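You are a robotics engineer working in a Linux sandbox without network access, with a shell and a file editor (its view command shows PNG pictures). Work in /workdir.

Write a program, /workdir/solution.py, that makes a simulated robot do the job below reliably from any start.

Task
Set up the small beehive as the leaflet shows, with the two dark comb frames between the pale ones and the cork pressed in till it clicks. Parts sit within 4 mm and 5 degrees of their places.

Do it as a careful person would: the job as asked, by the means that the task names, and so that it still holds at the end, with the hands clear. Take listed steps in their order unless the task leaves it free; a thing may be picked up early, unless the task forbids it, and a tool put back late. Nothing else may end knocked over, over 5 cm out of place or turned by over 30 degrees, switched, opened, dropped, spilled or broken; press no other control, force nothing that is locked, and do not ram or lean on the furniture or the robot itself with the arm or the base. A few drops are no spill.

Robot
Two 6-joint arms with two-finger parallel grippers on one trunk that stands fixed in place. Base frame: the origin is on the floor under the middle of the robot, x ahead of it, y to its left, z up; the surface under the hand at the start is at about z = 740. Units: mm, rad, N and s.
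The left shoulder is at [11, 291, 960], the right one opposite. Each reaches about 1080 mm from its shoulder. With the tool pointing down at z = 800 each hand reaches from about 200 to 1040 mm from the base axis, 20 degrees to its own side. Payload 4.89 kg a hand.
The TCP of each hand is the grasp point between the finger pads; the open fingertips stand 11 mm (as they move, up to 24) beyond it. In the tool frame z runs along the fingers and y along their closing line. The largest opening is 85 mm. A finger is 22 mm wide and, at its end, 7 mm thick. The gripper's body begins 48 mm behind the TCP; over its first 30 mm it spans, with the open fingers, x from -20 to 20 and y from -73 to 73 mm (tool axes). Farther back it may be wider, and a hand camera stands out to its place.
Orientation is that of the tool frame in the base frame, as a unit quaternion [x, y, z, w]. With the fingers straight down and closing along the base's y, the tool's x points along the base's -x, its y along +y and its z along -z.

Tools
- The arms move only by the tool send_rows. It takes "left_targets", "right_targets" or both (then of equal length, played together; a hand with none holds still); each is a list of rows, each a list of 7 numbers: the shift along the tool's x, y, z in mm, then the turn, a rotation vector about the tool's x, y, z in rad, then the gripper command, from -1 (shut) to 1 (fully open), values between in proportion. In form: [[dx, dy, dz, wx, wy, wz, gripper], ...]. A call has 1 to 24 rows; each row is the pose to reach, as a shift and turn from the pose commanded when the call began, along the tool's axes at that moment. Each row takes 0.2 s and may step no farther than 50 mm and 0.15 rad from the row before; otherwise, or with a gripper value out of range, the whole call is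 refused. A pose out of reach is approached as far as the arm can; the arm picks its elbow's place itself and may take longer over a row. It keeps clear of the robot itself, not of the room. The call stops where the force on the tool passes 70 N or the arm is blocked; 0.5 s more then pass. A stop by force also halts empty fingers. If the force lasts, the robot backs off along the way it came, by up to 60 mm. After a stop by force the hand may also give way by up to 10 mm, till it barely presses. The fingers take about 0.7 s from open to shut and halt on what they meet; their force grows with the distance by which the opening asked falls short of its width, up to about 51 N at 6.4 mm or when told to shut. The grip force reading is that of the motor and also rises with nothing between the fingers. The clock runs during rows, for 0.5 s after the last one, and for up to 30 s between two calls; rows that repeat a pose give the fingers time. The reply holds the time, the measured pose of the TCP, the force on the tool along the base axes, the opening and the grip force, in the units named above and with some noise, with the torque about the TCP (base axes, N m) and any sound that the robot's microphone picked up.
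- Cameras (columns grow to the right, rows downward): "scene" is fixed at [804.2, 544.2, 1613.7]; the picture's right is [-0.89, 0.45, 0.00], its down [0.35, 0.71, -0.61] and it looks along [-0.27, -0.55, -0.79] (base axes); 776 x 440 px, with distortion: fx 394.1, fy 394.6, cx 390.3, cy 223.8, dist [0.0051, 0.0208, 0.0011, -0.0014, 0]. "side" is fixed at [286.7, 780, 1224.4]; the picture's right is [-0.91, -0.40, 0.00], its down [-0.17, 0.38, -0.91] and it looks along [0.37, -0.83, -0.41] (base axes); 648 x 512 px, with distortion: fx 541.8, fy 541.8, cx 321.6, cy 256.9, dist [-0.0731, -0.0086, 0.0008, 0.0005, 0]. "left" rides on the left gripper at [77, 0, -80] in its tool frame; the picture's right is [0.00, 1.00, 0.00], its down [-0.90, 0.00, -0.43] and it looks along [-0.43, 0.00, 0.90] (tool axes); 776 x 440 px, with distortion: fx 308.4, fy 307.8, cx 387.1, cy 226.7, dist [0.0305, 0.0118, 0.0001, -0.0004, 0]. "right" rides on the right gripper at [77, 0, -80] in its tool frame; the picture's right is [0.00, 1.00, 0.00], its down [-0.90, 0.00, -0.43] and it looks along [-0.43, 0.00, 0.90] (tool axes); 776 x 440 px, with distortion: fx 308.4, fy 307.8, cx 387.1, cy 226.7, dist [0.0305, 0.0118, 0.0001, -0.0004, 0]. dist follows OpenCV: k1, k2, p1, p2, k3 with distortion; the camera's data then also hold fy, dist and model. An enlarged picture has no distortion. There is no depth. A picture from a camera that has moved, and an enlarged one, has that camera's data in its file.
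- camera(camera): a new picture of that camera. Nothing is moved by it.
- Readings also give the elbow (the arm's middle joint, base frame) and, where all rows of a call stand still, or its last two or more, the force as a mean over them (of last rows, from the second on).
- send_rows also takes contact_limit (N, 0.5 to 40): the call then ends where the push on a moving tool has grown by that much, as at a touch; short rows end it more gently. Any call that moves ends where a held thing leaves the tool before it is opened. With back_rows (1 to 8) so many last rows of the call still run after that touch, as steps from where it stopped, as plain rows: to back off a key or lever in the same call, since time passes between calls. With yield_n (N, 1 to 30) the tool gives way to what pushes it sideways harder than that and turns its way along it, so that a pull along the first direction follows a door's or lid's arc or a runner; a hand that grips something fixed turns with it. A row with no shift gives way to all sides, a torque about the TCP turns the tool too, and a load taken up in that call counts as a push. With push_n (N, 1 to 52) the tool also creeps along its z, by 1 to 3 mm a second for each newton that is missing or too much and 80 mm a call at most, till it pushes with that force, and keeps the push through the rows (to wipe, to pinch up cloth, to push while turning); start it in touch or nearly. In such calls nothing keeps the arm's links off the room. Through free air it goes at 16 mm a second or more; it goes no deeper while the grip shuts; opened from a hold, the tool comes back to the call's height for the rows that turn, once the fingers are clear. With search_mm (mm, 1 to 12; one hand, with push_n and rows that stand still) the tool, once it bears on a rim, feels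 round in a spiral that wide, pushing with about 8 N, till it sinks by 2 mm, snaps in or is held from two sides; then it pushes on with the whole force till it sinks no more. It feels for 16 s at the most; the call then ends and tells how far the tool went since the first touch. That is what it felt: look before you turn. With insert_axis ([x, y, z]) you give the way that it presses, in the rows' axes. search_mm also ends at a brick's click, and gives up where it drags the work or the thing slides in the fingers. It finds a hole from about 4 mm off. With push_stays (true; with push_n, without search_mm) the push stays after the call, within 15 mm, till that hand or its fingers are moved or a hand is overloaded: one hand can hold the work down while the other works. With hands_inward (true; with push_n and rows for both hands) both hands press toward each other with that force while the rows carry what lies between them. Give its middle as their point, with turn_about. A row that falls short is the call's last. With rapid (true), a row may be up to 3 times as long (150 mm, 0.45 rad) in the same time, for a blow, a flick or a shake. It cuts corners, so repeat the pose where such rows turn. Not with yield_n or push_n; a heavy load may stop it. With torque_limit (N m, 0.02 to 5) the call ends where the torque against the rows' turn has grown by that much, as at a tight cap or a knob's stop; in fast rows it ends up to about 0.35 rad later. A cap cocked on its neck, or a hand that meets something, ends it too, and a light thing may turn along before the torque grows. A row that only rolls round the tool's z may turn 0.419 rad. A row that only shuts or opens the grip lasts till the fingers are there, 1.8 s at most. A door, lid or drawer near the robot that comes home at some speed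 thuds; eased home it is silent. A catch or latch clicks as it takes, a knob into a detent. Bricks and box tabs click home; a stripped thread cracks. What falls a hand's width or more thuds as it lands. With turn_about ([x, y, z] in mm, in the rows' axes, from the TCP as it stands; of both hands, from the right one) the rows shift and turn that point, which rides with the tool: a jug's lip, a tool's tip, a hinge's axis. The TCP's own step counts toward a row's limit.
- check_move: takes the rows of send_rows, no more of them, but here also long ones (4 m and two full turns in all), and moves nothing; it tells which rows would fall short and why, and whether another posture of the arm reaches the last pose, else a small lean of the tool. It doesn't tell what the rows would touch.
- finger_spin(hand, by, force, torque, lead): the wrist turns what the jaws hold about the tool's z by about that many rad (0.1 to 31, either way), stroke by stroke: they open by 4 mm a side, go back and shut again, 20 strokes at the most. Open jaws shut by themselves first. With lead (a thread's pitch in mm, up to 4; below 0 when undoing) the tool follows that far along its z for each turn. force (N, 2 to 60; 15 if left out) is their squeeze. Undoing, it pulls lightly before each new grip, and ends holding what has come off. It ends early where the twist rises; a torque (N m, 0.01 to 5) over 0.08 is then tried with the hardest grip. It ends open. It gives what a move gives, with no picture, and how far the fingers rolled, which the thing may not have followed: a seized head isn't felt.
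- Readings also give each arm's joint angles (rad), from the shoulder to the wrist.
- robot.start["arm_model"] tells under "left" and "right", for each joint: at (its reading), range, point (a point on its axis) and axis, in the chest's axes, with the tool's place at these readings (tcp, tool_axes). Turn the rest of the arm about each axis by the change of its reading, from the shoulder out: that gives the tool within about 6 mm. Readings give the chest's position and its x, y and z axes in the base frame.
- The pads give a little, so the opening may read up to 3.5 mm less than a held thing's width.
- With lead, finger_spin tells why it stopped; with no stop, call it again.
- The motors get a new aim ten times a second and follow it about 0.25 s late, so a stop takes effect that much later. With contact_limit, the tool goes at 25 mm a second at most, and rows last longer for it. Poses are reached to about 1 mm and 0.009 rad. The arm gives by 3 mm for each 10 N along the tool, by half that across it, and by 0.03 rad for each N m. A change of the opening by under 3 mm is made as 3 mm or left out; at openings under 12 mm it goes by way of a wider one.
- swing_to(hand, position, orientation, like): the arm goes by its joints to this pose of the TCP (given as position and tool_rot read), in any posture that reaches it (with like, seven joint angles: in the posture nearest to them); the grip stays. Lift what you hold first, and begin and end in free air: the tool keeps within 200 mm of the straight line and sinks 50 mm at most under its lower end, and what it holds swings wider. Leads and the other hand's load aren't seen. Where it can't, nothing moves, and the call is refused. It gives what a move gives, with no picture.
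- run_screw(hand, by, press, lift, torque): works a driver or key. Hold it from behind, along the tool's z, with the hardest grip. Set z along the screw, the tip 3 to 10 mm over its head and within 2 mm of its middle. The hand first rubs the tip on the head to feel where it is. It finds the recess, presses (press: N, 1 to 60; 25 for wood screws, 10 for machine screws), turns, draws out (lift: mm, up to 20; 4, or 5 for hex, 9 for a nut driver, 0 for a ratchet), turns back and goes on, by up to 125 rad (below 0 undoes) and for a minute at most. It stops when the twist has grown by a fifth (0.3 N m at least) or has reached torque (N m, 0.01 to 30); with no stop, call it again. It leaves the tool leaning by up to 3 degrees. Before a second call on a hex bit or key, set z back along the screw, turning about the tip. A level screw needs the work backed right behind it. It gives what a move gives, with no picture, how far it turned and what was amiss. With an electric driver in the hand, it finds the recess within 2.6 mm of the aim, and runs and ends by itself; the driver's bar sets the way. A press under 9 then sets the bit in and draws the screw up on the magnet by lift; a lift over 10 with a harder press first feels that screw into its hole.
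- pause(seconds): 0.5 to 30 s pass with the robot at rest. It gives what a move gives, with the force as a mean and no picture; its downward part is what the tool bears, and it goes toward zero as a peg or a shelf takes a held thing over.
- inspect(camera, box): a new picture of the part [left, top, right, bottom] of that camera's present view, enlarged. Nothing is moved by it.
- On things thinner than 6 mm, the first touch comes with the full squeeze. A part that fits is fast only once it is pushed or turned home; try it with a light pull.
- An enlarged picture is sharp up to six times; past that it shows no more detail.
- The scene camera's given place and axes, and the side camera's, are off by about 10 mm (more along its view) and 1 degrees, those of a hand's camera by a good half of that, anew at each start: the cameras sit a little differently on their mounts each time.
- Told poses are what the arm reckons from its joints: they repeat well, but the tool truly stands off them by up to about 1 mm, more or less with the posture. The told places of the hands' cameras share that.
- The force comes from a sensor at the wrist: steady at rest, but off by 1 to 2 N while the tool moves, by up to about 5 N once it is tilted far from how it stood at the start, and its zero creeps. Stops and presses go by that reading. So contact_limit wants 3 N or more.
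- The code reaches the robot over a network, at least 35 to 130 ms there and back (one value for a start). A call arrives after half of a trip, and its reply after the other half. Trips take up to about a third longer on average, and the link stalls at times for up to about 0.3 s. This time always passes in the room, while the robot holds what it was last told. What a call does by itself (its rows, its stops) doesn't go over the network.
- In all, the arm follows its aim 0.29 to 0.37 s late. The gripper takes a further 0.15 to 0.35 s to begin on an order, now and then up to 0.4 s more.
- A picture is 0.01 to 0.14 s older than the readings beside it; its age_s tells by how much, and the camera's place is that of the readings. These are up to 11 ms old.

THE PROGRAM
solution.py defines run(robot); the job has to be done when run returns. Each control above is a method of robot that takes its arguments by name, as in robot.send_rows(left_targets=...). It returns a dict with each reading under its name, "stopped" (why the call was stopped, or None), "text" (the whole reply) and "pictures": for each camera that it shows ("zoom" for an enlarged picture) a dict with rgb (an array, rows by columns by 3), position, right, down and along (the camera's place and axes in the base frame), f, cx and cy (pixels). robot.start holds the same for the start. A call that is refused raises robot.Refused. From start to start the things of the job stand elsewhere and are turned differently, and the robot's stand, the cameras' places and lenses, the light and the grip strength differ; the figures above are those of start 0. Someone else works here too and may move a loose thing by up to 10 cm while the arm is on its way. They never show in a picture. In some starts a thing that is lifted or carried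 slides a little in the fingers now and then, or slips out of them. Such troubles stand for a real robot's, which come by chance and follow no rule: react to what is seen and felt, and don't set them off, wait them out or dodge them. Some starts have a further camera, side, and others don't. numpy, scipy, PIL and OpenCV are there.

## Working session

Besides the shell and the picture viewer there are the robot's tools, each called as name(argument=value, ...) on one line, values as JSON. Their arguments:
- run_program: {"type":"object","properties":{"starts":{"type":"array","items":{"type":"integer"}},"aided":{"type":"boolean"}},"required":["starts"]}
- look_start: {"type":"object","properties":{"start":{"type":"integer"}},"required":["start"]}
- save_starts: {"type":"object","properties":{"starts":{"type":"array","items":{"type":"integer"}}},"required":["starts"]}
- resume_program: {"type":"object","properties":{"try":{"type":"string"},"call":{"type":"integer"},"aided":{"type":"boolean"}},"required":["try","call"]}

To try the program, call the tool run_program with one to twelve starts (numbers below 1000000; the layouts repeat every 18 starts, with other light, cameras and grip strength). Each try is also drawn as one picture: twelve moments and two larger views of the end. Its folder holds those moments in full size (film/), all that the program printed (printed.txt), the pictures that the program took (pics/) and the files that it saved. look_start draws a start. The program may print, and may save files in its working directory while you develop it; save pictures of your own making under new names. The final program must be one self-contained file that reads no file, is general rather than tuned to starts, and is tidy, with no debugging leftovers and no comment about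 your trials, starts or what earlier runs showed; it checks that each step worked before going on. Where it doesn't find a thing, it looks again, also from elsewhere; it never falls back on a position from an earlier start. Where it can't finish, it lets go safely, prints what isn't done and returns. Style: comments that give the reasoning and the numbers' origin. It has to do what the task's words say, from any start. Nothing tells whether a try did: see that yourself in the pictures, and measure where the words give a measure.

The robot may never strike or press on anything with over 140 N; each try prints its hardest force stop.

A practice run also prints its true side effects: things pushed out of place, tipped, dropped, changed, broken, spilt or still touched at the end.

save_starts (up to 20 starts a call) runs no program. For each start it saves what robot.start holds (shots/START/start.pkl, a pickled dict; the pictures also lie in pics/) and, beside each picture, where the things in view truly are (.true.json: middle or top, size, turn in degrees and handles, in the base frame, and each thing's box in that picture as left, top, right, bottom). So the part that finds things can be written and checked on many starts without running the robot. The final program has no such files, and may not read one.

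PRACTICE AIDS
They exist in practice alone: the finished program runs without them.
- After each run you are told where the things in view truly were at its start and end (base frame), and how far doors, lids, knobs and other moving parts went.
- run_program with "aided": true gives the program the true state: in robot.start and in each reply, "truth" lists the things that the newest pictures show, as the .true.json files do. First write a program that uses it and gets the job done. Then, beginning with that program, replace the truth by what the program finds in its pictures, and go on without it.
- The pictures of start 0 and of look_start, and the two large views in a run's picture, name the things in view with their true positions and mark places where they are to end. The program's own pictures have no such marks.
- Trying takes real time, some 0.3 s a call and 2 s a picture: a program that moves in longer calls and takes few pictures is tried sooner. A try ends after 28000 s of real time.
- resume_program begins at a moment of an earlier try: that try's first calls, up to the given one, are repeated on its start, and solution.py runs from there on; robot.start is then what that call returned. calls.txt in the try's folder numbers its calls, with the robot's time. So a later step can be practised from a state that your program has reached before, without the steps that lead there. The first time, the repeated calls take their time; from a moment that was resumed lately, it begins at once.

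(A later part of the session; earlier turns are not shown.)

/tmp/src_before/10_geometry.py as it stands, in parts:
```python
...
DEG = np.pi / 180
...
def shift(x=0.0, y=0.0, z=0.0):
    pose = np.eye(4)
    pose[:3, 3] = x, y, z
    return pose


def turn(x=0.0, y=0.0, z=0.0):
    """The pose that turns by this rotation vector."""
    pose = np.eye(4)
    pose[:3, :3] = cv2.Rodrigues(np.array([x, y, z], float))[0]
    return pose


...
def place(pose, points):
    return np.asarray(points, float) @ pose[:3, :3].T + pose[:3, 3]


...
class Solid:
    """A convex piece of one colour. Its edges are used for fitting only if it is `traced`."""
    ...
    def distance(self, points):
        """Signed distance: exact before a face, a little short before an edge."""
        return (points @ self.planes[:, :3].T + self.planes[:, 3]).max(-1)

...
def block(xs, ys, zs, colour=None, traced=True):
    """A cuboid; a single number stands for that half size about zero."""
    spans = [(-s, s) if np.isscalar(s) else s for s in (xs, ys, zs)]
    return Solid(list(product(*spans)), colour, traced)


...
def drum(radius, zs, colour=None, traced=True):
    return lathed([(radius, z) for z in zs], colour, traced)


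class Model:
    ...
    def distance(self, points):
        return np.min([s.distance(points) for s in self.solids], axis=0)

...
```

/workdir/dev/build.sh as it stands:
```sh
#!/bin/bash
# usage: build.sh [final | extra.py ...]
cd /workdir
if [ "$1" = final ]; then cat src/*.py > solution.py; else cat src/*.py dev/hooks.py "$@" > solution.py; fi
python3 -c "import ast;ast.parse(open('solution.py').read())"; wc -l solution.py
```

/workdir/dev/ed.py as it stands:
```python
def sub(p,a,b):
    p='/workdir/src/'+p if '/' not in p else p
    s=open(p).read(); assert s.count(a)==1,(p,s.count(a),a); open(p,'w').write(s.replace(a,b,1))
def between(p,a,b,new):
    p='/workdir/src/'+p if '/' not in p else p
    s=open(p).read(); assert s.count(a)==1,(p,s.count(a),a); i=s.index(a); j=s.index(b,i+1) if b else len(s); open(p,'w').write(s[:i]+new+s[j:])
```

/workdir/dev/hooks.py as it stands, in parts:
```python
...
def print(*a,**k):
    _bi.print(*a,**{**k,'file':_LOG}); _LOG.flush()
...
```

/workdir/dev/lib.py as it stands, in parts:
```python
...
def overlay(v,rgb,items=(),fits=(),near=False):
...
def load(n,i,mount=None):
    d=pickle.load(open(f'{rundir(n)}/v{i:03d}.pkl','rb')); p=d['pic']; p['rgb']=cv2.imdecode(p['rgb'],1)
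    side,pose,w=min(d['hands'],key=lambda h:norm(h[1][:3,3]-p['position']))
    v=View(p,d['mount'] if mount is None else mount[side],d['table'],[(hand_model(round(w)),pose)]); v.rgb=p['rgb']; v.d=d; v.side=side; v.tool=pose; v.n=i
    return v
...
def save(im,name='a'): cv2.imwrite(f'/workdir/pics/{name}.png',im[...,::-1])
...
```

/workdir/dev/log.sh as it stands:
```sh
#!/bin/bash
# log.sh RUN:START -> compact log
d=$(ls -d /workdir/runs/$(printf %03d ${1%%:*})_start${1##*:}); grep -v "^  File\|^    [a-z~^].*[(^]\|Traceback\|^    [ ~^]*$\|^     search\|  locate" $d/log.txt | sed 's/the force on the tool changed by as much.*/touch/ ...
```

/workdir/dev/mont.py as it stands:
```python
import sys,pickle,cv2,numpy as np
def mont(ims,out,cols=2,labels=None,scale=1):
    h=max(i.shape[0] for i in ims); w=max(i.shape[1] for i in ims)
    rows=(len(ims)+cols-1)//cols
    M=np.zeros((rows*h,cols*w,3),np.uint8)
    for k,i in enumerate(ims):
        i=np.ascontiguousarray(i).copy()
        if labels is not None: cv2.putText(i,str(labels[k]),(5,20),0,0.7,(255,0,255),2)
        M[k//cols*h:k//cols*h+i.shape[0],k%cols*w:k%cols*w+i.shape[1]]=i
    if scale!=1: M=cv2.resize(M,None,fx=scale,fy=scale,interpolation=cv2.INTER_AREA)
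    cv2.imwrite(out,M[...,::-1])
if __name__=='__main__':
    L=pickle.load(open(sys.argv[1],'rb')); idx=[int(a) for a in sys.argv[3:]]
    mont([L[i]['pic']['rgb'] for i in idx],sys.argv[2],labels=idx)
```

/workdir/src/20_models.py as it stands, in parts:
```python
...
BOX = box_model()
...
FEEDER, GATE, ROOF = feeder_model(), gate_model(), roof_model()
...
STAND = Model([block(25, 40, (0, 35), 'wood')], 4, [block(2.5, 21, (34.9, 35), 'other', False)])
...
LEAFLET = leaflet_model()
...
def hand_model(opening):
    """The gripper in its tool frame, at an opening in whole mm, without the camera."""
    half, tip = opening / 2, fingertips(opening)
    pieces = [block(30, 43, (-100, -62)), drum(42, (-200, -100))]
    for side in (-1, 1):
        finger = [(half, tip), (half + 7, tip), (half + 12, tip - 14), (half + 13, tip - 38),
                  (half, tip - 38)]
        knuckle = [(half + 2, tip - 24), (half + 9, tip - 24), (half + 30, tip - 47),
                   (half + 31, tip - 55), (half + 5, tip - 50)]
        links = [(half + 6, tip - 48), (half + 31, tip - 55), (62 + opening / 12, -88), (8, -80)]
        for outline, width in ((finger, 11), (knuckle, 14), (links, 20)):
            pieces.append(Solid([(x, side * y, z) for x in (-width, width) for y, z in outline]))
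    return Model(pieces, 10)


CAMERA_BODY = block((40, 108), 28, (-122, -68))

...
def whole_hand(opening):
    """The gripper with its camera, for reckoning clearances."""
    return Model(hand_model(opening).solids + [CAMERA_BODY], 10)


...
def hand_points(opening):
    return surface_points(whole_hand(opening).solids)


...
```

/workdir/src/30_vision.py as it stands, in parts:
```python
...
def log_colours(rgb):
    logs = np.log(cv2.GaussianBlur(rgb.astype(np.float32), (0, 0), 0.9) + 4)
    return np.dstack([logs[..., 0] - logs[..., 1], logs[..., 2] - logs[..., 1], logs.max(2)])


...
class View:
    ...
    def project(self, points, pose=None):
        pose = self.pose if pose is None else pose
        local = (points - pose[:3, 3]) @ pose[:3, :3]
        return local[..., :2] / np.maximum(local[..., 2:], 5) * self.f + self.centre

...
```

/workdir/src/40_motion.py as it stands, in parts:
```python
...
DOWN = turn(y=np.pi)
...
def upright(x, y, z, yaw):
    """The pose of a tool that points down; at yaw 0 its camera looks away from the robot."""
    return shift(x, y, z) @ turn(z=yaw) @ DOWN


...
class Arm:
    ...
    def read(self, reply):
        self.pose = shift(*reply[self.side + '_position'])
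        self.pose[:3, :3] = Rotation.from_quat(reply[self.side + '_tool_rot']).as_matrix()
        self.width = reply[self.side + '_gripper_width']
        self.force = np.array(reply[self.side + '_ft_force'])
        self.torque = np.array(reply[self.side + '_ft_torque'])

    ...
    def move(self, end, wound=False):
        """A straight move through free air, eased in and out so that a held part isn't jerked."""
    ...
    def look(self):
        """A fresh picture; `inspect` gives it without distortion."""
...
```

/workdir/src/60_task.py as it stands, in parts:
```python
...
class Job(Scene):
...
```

View /workdir/pics/a.png

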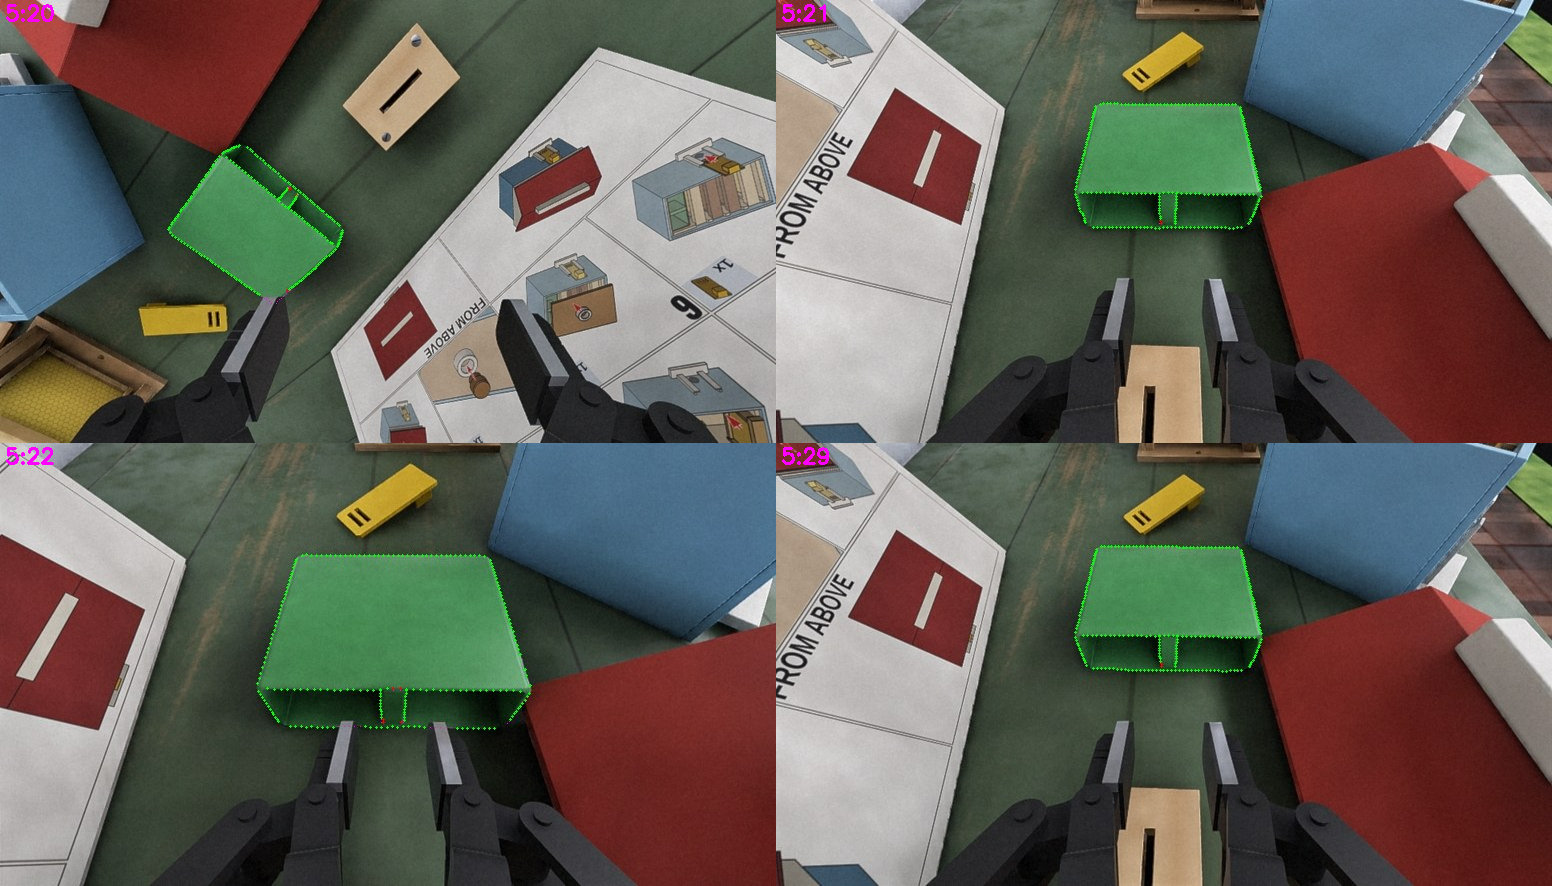

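```bash
cd /workdir && cat dev/lib.py | head -40; python3 - <<'P'
import sys,pickle; sys.path.insert(0,'dev')
from lib import *
d=pickle.load(open('runs/022_start5/v022.pkl','rb'))
P=d['hands'][0][1].copy(); print(P.round(3))
F=d['poses']['feeder']; 
for t in d['truth']: print({k:v for k,v in t.items() if k in('name','centre','tilt','turn','size')})
P[:3,3]=[692.6,147.1,776.6]
for back in (0,3,6,9,14):
  Q=P@shift(z=back)
  pts=place(Q,hand_points(30))
  out=[]
  for n,m in (('feeder',FEEDER),('roof',ROOF),('stand',STAND),('leaflet',LEAFLET),('hive box',BOX)):
    T=d['poses'][n]
    if T is None: continue
    dd=m.distance(place(inv(T),pts)); k=dd.argmin(); out.append((n,round(dd[k],1),hand_points(30)[k].round()))
  print(back,out,'table',pts[:,2].min())
P
grep -n "^62\|^61\|^63" runs/022_start5/calls.txt | cut -c1-300; ls runs/022_start5/film
```

```text
import sys,pickle,json,time,glob
sys.path.insert(0,'/workdir/dev')
for f in sorted(glob.glob('/workdir/src/*.py')): exec(compile(open(f).read(),f,'exec'))
from mont import mont
np.set_printoptions(precision=2,suppress=True,linewidth=200)
def overlay(v,rgb,items=(),fits=(),near=False):
    im=rgb.copy()
    for m,T in items:
        idx,_=m.visible(place(inv(T),v.eye))
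        for u in v.project(place(T,m.points[idx])):
            if abs(u).max()<5000: cv2.circle(im,(int(round(u[0])),int(round(u[1]))),1,(255,0,255),-1)
    if near:
        for m,T in v.near:
            for s in m.solids:
                P=place(T,s.corners)
                if ((P-v.eye)@v.pose[:3,2]).min()>5: cv2.polylines(im,[cv2.convexHull(v.project(P).astype(np.int32))],True,(0,255,255),1)
    for f in fits:
        for e in f.edges:
            if e.view is v:
                for u,r in zip(e.pixels,e.misfit(f.pose)): cv2.circle(im,(int(round(u[0])),int(round(u[1]))),1,(0,255,0) if abs(r)<1.2 else (255,0,0),-1)
    return im
PAL={'blue':(0,0,255),'red':(255,0,0),'green':(0,255,0),'yellow':(255,255,0),'wood':(230,170,110),'brown':(120,50,0),'white':(255,255,255)}
def labels(v):
    im=np.zeros(v.lab.shape,np.uint8)+60
    for c,p in PAL.items(): im[v.mask(c)>0]=p
    return im
def truth(s):
    T={}
    for c in ['scene','side','left','right']:
        for t in json.load(open(f'/workdir/shots/{s}/pics/000_{c}.true.json'))['things']: T[(t['name'],tuple(t['centre']))]=t
    return list(T.values())
def shot(s,h):
    st=pickle.load(open(f'/workdir/shots/{s}/start.pkl','rb'))
    p=dict(st['pictures'][h]); K=np.array([[p['f'],0,p['cx']],[0,p['fy'],p['cy']],[0,0,1]]); K2=K.copy(); K2[1,1]=p['f']
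    p['rgb']=cv2.undistort(p['rgb'],K,np.array(p['dist']),None,K2)
    T=shift(*st[h+'_position']); T[:3,:3]=Rotation.from_quat(st[h+'_tool_rot']).as_matrix()
    return View(p,np.eye(4),table_colour(p['rgb']),[(hand_model(85),T)]),p['rgb']
def rundir(n):
    a,*b=str(n).split(':'); return glob.glob(f'/workdir/runs/{int(a):03d}_start'+(b[0] if b else '*'))[0]
def load(n,i,mount=None):
[[  0.01  -1.     0.01 692.6 ]
 [ -0.51  -0.02  -0.86 163.2 ]
 [  0.86  -0.    -0.51 786.5 ]
 [  0.     0.     0.     1.  ]]
{'name': 'hive box', 'centre': [475.0, -71.0, 802.0], 'size': [222.0, 184.0, 124.0], 'tilt': 0}
{'name': 'foundation frame', 'centre': [660.0, -265.0, 798.0], 'size': [22.0, 144.0, 92.0], 'tilt': 0}
{'name': 'comb frame', 'centre': [660.0, -315.0, 798.0], 'size': [22.0, 144.0, 92.0], 'tilt': 0}
{'name': 'comb frame', 'centre': [660.0, -415.0, 798.0], 'size': [22.0, 144.0, 92.0], 'tilt': 0}
{'name': 'foundation frame', 'centre': [660.0, -365.0, 798.0], 'size': [22.0, 144.0, 92.0], 'tilt': 0}
{'name': 'syrup feeder', 'centre': [695.0, 73.0, 761.0], 'size': [44.0, 127.0, 100.0], 'tilt': 89}
{'name': 'entrance gate', 'centre': [702.0, -95.0, 744.0], 'size': [40.0, 22.0, 88.0], 'tilt': 75}
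{'name': 'crown board', 'centre': [488.0, -366.0, 752.0], 'size': [208.0, 144.0, 24.0], 'tilt': 0}
{'name': 'hive roof', 'centre': [521.0, 226.0, 786.0], 'size': [250.0, 194.0, 92.0], 'tilt': 0}
{'name': 'cork', 'centre': [629.0, 499.0, 753.0], 'size': [34.0, 34.0, 26.0], 'tilt': 0}
{'name': 'leaflet', 'centre': [921.0, 209.0, 873.0], 'size': [420.0, 193.0, 265.0], 'tilt': 0}
0 [('feeder', np.float64(5.8), array([ 11., -24.,  17.])), ('roof', np.float64(22.1), array([-20.,  50., -43.])), ('stand', np.float64(6.8), array([-30.,  22., -62.])), ('leaflet', np.float64(90.1), array([-20., -64., -88.])), ('hive box', np.float64(160.6), array([11., 22., 24.]))] table 754.9889175091896
3 [('feeder', np.float64(5.3), array([ 11., -24.,  17.])), ('roof', np.float64(20.7), array([-20.,  50., -43.])), ('stand', np.float64(6.3), array([-30., -32., -62.])), ('leaflet', np.float64(89.6), array([-20., -64., -88.])), ('hive box', np.float64(158.6), array([11., 22., 24.]))] table 753.4504621238359
6 [('feeder', np.float64(5.4), array([ 11., -15.,  14.])), ('roof', np.float64(20.6), array([-20.,  50., -43.])), ('stand', np.float64(8.9), array([-30., -32., -62.])), ('leaflet', np.float64(89.0), array([-20., -64., -88.])), ('hive box', np.float64(156.6), array([11., 22., 24.]))] table 751.9120067384822
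9 [('feeder', np.float64(5.4), array([ 11., -27.,  10.])), ('roof', np.float64(20.4), array([-20.,  50., -43.])), ('stand', np.float64(9.8), array([-30., -43., -72.])), ('leaflet', np.float64(88.4), array([-20., -64., -88.])), ('hive box', np.float64(154.7), array([11., 22., 24.]))] table 750.3735513531283
14 [('feeder', np.float64(4.6), array([-11.,  22.,  24.])), ('roof', np.float64(19.2), array([-20.,  53., -54.])), ('stand', np.float64(8.8), array([ -42.,    0., -100.])), ('leaflet', np.float64(87.4), array([-20., -64., -88.])), ('hive box', np.float64(151.4), array([11., 22., 24.]))] table 747.8094590442054
61:61 182.1 s send_rows
62:62 183.6 s send_rows
63:63 185.4 s send_rows
00_0s.png
01_22s.png
02_68s.png
03_115s.png
04_160s.png
05_195s.png
06_270s.png
07_320s.png
08_401s.png
09_473s.png
10_588s.png
11_689s.png
```

```bash
cd /workdir && cat > dev/_x.py <<'P'
def dev_run(robot):
    J=Job(robot); L,R=J.arms
    L.opening=30; L.move(upright(560,100,1000,0)); 
    R.move(shift(560,-130,1080)@turn(x=75*DEG)@turn(z=np.pi/2)@DOWN)
    for yaw in (0,np.pi/2):
        L.move(upright(560,100,1000,yaw)); R.look()
        r=robot.inspect(camera='side',box=[150,50,450,350]); cv2.imwrite(f'side{int(yaw)}.png',r['pictures']['zoom']['rgb'][...,::-1])
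P
dev/build.sh dev/_x.py; sed -n 40,60p dev/lib.py
```

```text
2199 solution.py
def load(n,i,mount=None):
    d=pickle.load(open(f'{rundir(n)}/v{i:03d}.pkl','rb')); p=d['pic']; p['rgb']=cv2.imdecode(p['rgb'],1)
    side,pose,w=min(d['hands'],key=lambda h:norm(h[1][:3,3]-p['position']))
    v=View(p,d['mount'] if mount is None else mount[side],d['table'],[(hand_model(round(w)),pose)]); v.rgb=p['rgb']; v.d=d; v.side=side; v.tool=pose; v.n=i
    return v
def ps(T):
    w=rotvec(T@turn(z=-heading(T)))/DEG
    return f'({T[0,3]:.1f},{T[1,3]:.1f},{T[2,3]:.1f} h{heading(T)/DEG:.1f} t{w[0]:.1f},{w[1]:.1f})'
class FakeRobot:
    start=pickle.load(open('/workdir/shots/0/start.pkl','rb'))
def zoom(v,model,pose,box,k=4,pts=True):
    l,t,r,b=box; im=cv2.resize(v.rgb[t:b,l:r],None,fx=k,fy=k,interpolation=cv2.INTER_CUBIC)
    im=(255*(im/255.)**0.7).astype(np.uint8)
    if pts:
        idx,_=model.visible(place(inv(pose),v.eye))
        for u in v.project(place(pose,model.points[idx])):
            if abs(u).max()<5000: cv2.circle(im,(int(round((u[0]-l+.5)*k-.5)),int(round((u[1]-t+.5)*k-.5))),1,(255,0,255),-1)
    return im
def save(im,name='a'): cv2.imwrite(f'/workdir/pics/{name}.png',im[...,::-1])
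def job_at(r,call,view=None):
    S=pickle.load(open(f'{rundir(r)}/state{call:03d}.pkl','rb')); J=Job(FakeRobot)
```

run_program(starts=[0], aided=true)

```text
start 0: the program ran to its end; ended at 15 s after 9 calls; force stops 0; side effects: none; picture: runs/023_start0/film.png
truly, at the start (base frame, mm): hive box middle [564.0, -111.0, 802.0], turned -110.0 degrees; foundation frame middle [660.0, -315.0, 798.0], turned -90.0 degrees; comb frame middle [660.0, -365.0, 798.0], turned -90.0 degrees; comb frame middle [660.0, -465.0, 798.0], turned -90.0 degrees; foundation frame middle [660.0, -415.0, 798.0], turned -90.0 degrees; syrup feeder middle [739.0, 50.0, 790.0], turned -7.0 degrees; entrance gate middle [638.0, 137.0, 744.0], turned 178.0 degrees; crown board middle [484.0, -403.0, 752.0], turned -87.0 degrees; hive roof middle [495.0, 225.0, 786.0], turned -90.0 degrees; cork middle [634.0, 384.0, 753.0], turned -159.0 degrees; leaflet middle [910.0, 181.0, 873.0], turned -82.0 degrees
truly, at the end (base frame, mm): hive box middle [564.0, -111.0, 802.0], turned -110.0 degrees; foundation frame middle [660.0, -315.0, 798.0], turned -90.0 degrees; comb frame middle [660.0, -365.0, 798.0], turned -90.0 degrees; comb frame middle [660.0, -465.0, 798.0], turned -90.0 degrees; foundation frame middle [660.0, -415.0, 798.0], turned -90.0 degrees; syrup feeder middle [739.0, 50.0, 790.0], turned -7.0 degrees; entrance gate middle [638.0, 137.0, 744.0], turned 178.0 degrees; crown board middle [484.0, -403.0, 752.0], turned -87.0 degrees; hive roof middle [495.0, 225.0, 786.0], turned -90.0 degrees; cork middle [634.0, 384.0, 753.0], turned -159.0 degrees; leaflet middle [910.0, 181.0, 873.0], turned -82.0 degrees
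END calls 9 pics 2 sim 14.9 real 25 cpu 2 missing ['first pale frame', 'second pale frame', 'first dark frame', 'second dark frame', 'feeder', 'gate', 'crown board', 'cork', 'roof']
```

```bash
cd /workdir && cat > dev/x_hand.py <<'P'
import sys; sys.path.insert(0,'dev')
from lib import *
ims=[]
for i in (0,1):
    v=load(23,i); L=v.d['hands'][0][1]
    im=(255*(v.rgb/255.)**0.5).astype(np.uint8); k=2
    im=cv2.resize(im,None,fx=k,fy=k,interpolation=cv2.INTER_CUBIC)
    for s in whole_hand(30).solids:
        cv2.polylines(im,[cv2.convexHull((v.project(place(L,s.corners))*k).astype(np.int32))],True,(0,255,255),1)
    ims.append(im[:,400:1200])
save(np.hstack(ims))
P
python3 dev/x_hand.py
```

```text
(no output)
```

View /workdir/pics/a.png

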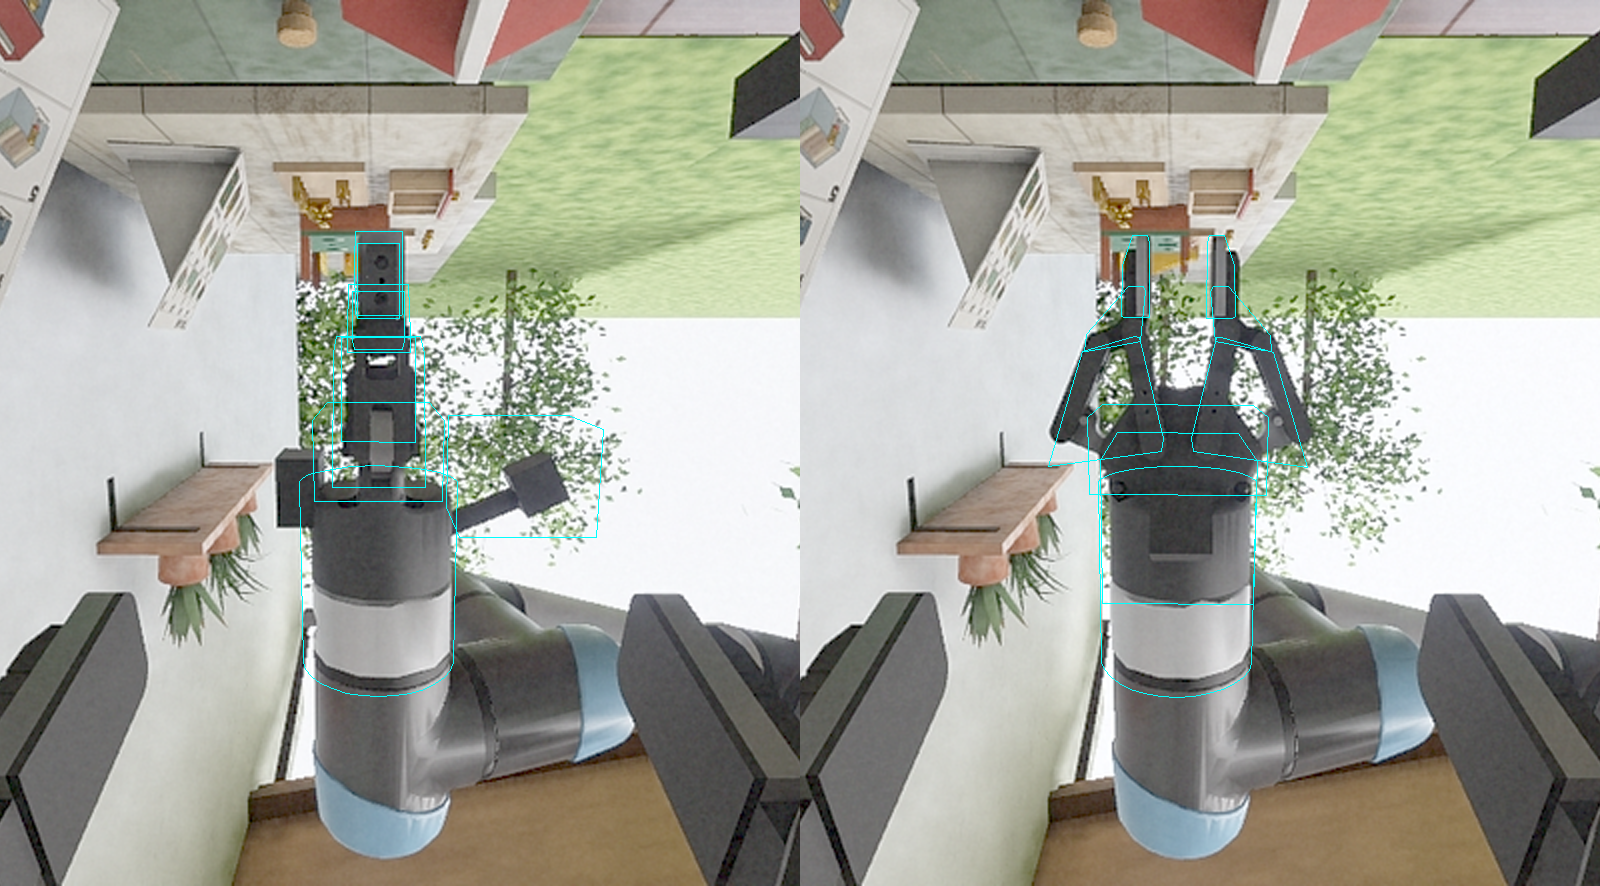

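```bash
cd /workdir && python3 - <<'P'
exec(open('dev/ed.py').read())
sub('20_models.py',"pieces = [block(30, 43, (-100, -62)), drum(42, (-200, -100))]","""palm = Solid([(x, side * y, z) for x in (-21, 21) for side in (-1, 1)
                  for y, z in ((22, -48), (42, -85), (42, -100))])
    pieces = [palm, drum(39, (-200, -98)), block((-58, -36), 18, (-127, -82))]""")
sub('20_models.py',"CAMERA_BODY = block((40, 108), 28, (-122, -68))","CAMERA_BODY = block((36, 105), 20, (-129, -74))")
P
sed -i 's/k=2$/k=5/; s/ims.append(im\[:,400:1200\])/ims.append(im[500:1500,1560:2360])/' dev/x_hand.py; python3 dev/x_hand.py
```

```text
(no output)
```

View /workdir/pics/a.png

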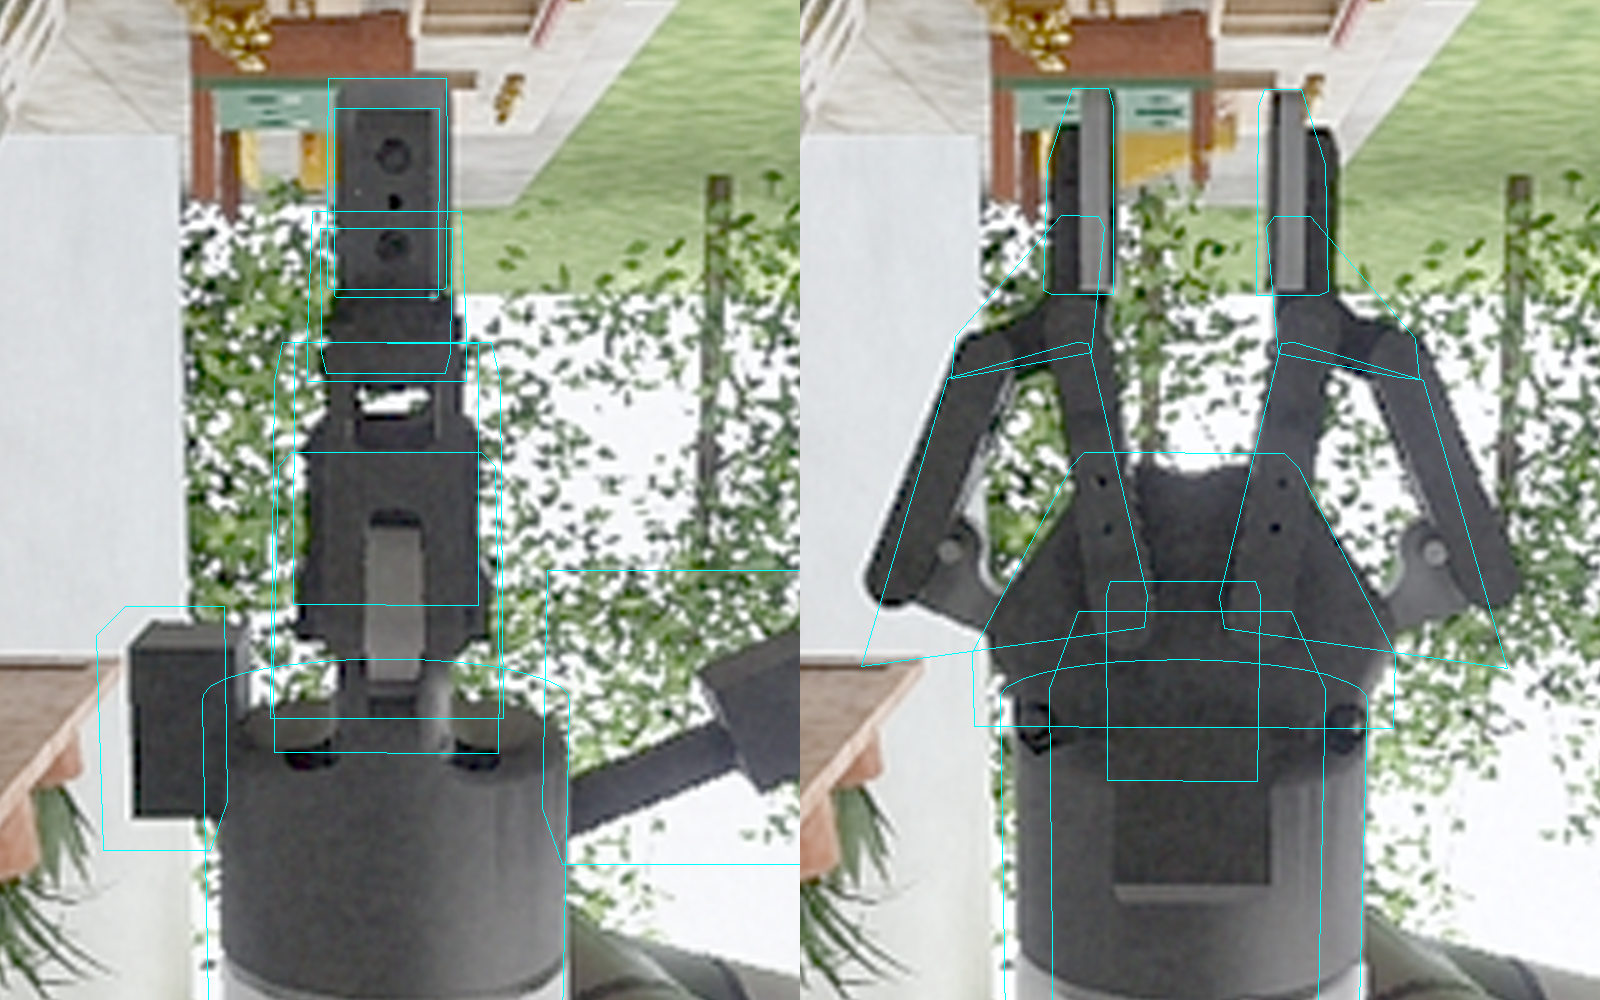

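```bash
cd /workdir && python3 - <<'P'
exec(open('dev/ed.py').read())
between('20_models.py',"        finger = [(half, tip)","        for outline, width",'''        finger = [(half, tip), (half + 7, tip), (half + 12, tip - 9), (half + 12.5, tip - 38),
                  (half, tip - 38)]
        knuckle = [(half + 2, tip - 36), (half + 13, tip - 36), (half + 30, tip - 44),
                   (half + 33, tip - 53), (half + 3, tip - 50)]
        links = [(half + 4, tip - 48), (half + 33, tip - 53), (64 + opening / 9, -72), (55, -84), (8, -80)]
''')
P
cat > dev/x_own.py <<'P'
import sys; sys.path.insert(0,'dev')
from lib import *
ims=[]
for r,i in (('22:5',81),('22:5',82),('22:5',20),('22:5',22)):
    v=load(r,i); im=(255*(v.rgb/255.)**0.6).astype(np.uint8); ims.append(overlay(v,im,near=True))
mont(ims,'/workdir/pics/a.png')
P
python3 dev/x_own.py; dev/log.sh 22:5 200 | grep  "v82 CORK" | head -4
```

```text
     v82 CORK q0.42 n20 c0.27 moved 4.0mm 5.5deg (530.9,21.5,985.2 h-58.9 t54.3,31.6)
     v82 CORK q0.53 n18 c0.25 moved 5.3mm 10.8deg (530.1,20.7,986.9 h-71.4 t58.4,32.2)
     v82 CORK q0.56 n18 c0.26 moved 5.1mm 11.8deg (530.1,20.9,986.7 h-75.9 t59.2,31.0)
     v82 CORK q0.11 n7 c0.11 moved 65.8mm 27.3deg (505.0,71.7,945.2 h-42.2 t25.2,39.2)
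```

View /workdir/pics/a.png

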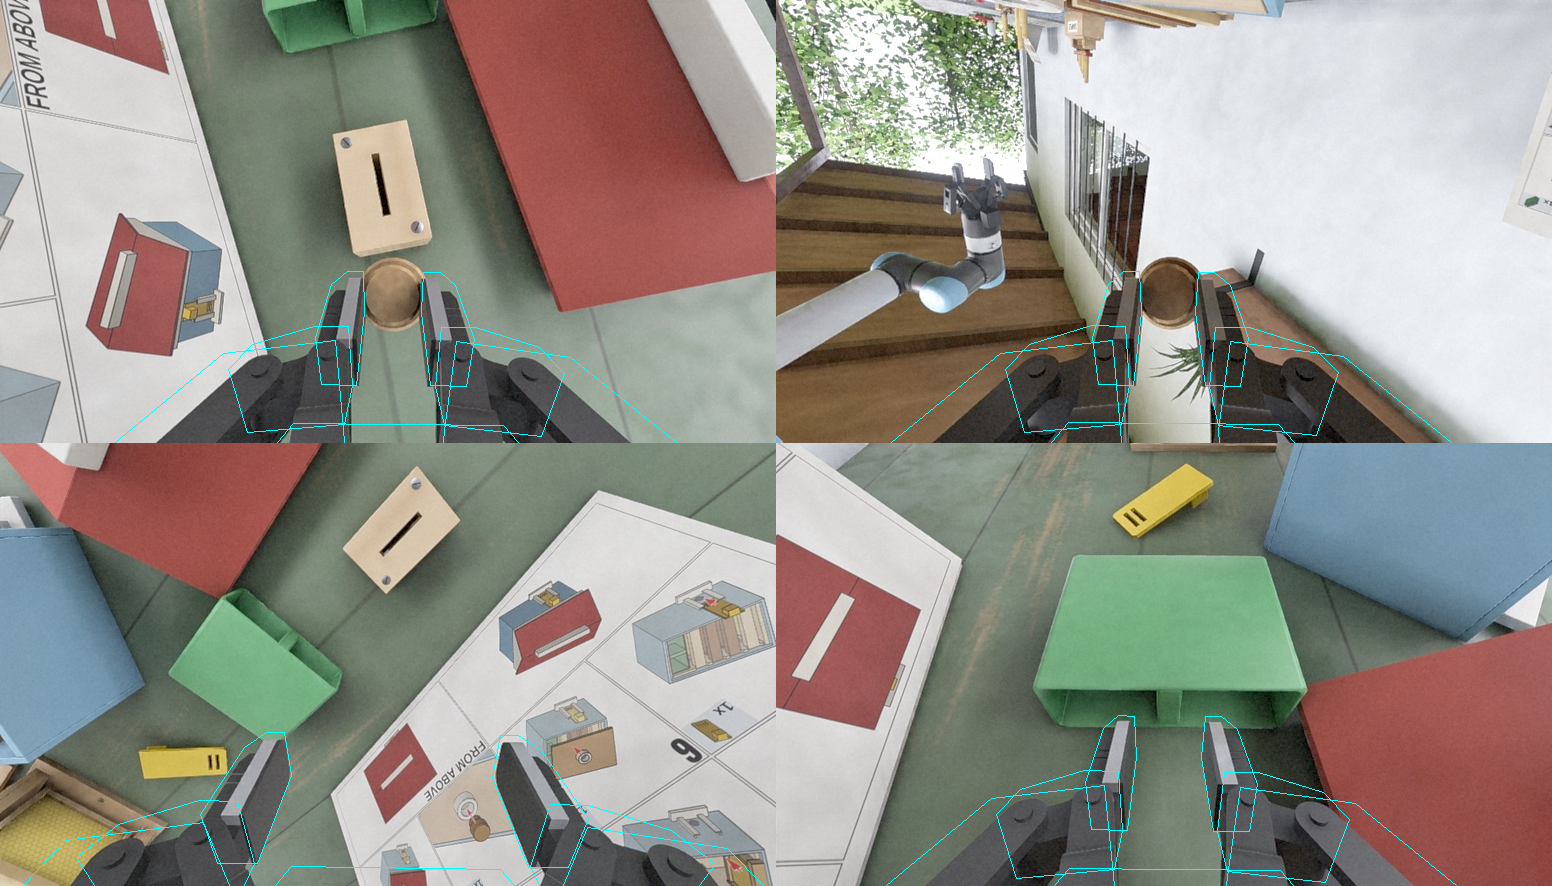

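```bash
cd /workdir && tail -5 runs/022_start5/calls.txt; dev/log.sh 22:5 200 | tail -12; python3 - <<'P'
import sys; sys.path.insert(0,'dev')
from lib import *
for i in (80,81,82):
    v=load('22:5',i); L=log_colours(v.rgb)-v.d['table']
    print(i,[L[y,x].round(2) for x,y in ((392,295),(380,275),(405,310),(392,262))], [t['centre'] for t in v.d['truth'] if t['name']=='cork'])
P
```

```text
271 682.1 s send_rows
272 683.7 s send_rows
273 685.5 s send_rows
274 687.4 s send_rows
275 689.2 s send_rows
Setback: there is no room for the cork.
[271 t682] put_back left
Setback: there is no room for the cork.
     #272 right {} rows 4 asked [-0. -0.  0.] at [451.8, -660.2, 1150.3] F [0.8, -0.3, 0.4] T [0.03, 0.12, 0.0] w 84.0 STOP stopped in row 4 (left hand): the held thing left the tool
[272 t684] put_back left
Setback: there is no room for the cork.
[273 t686] put_back left
Setback: there is no room for the cork.
[274 t687] put_back left
Setback: there is no room for the cork.
[275 t689] put_back left
Setback: there is no room for the cork.
80 [array([ 0.01, -0.  , -0.31], dtype=float32), array([ 0.43, -0.21,  0.24], dtype=float32), array([ 0.  , -0.01, -0.09], dtype=float32), array([ 0.43, -0.19,  0.46], dtype=float32)] []
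81 [array([ 0.47, -0.24, -0.02], dtype=float32), array([ 0.47, -0.23,  0.16], dtype=float32), array([ 0.47, -0.24, -0.73], dtype=float32), array([ 0.49, -0.25,  0.01], dtype=float32)] [[704.0, 328.0, 818.0]]
82 [array([ 0.53, -0.23, -0.77], dtype=float32), array([ 0.64, -0.36, -0.72], dtype=float32), array([ 0.52, -0.22, -0.57], dtype=float32), array([ 0.67, -0.46, -0.91], dtype=float32)] [[536.0, 11.0, 990.0]]
```

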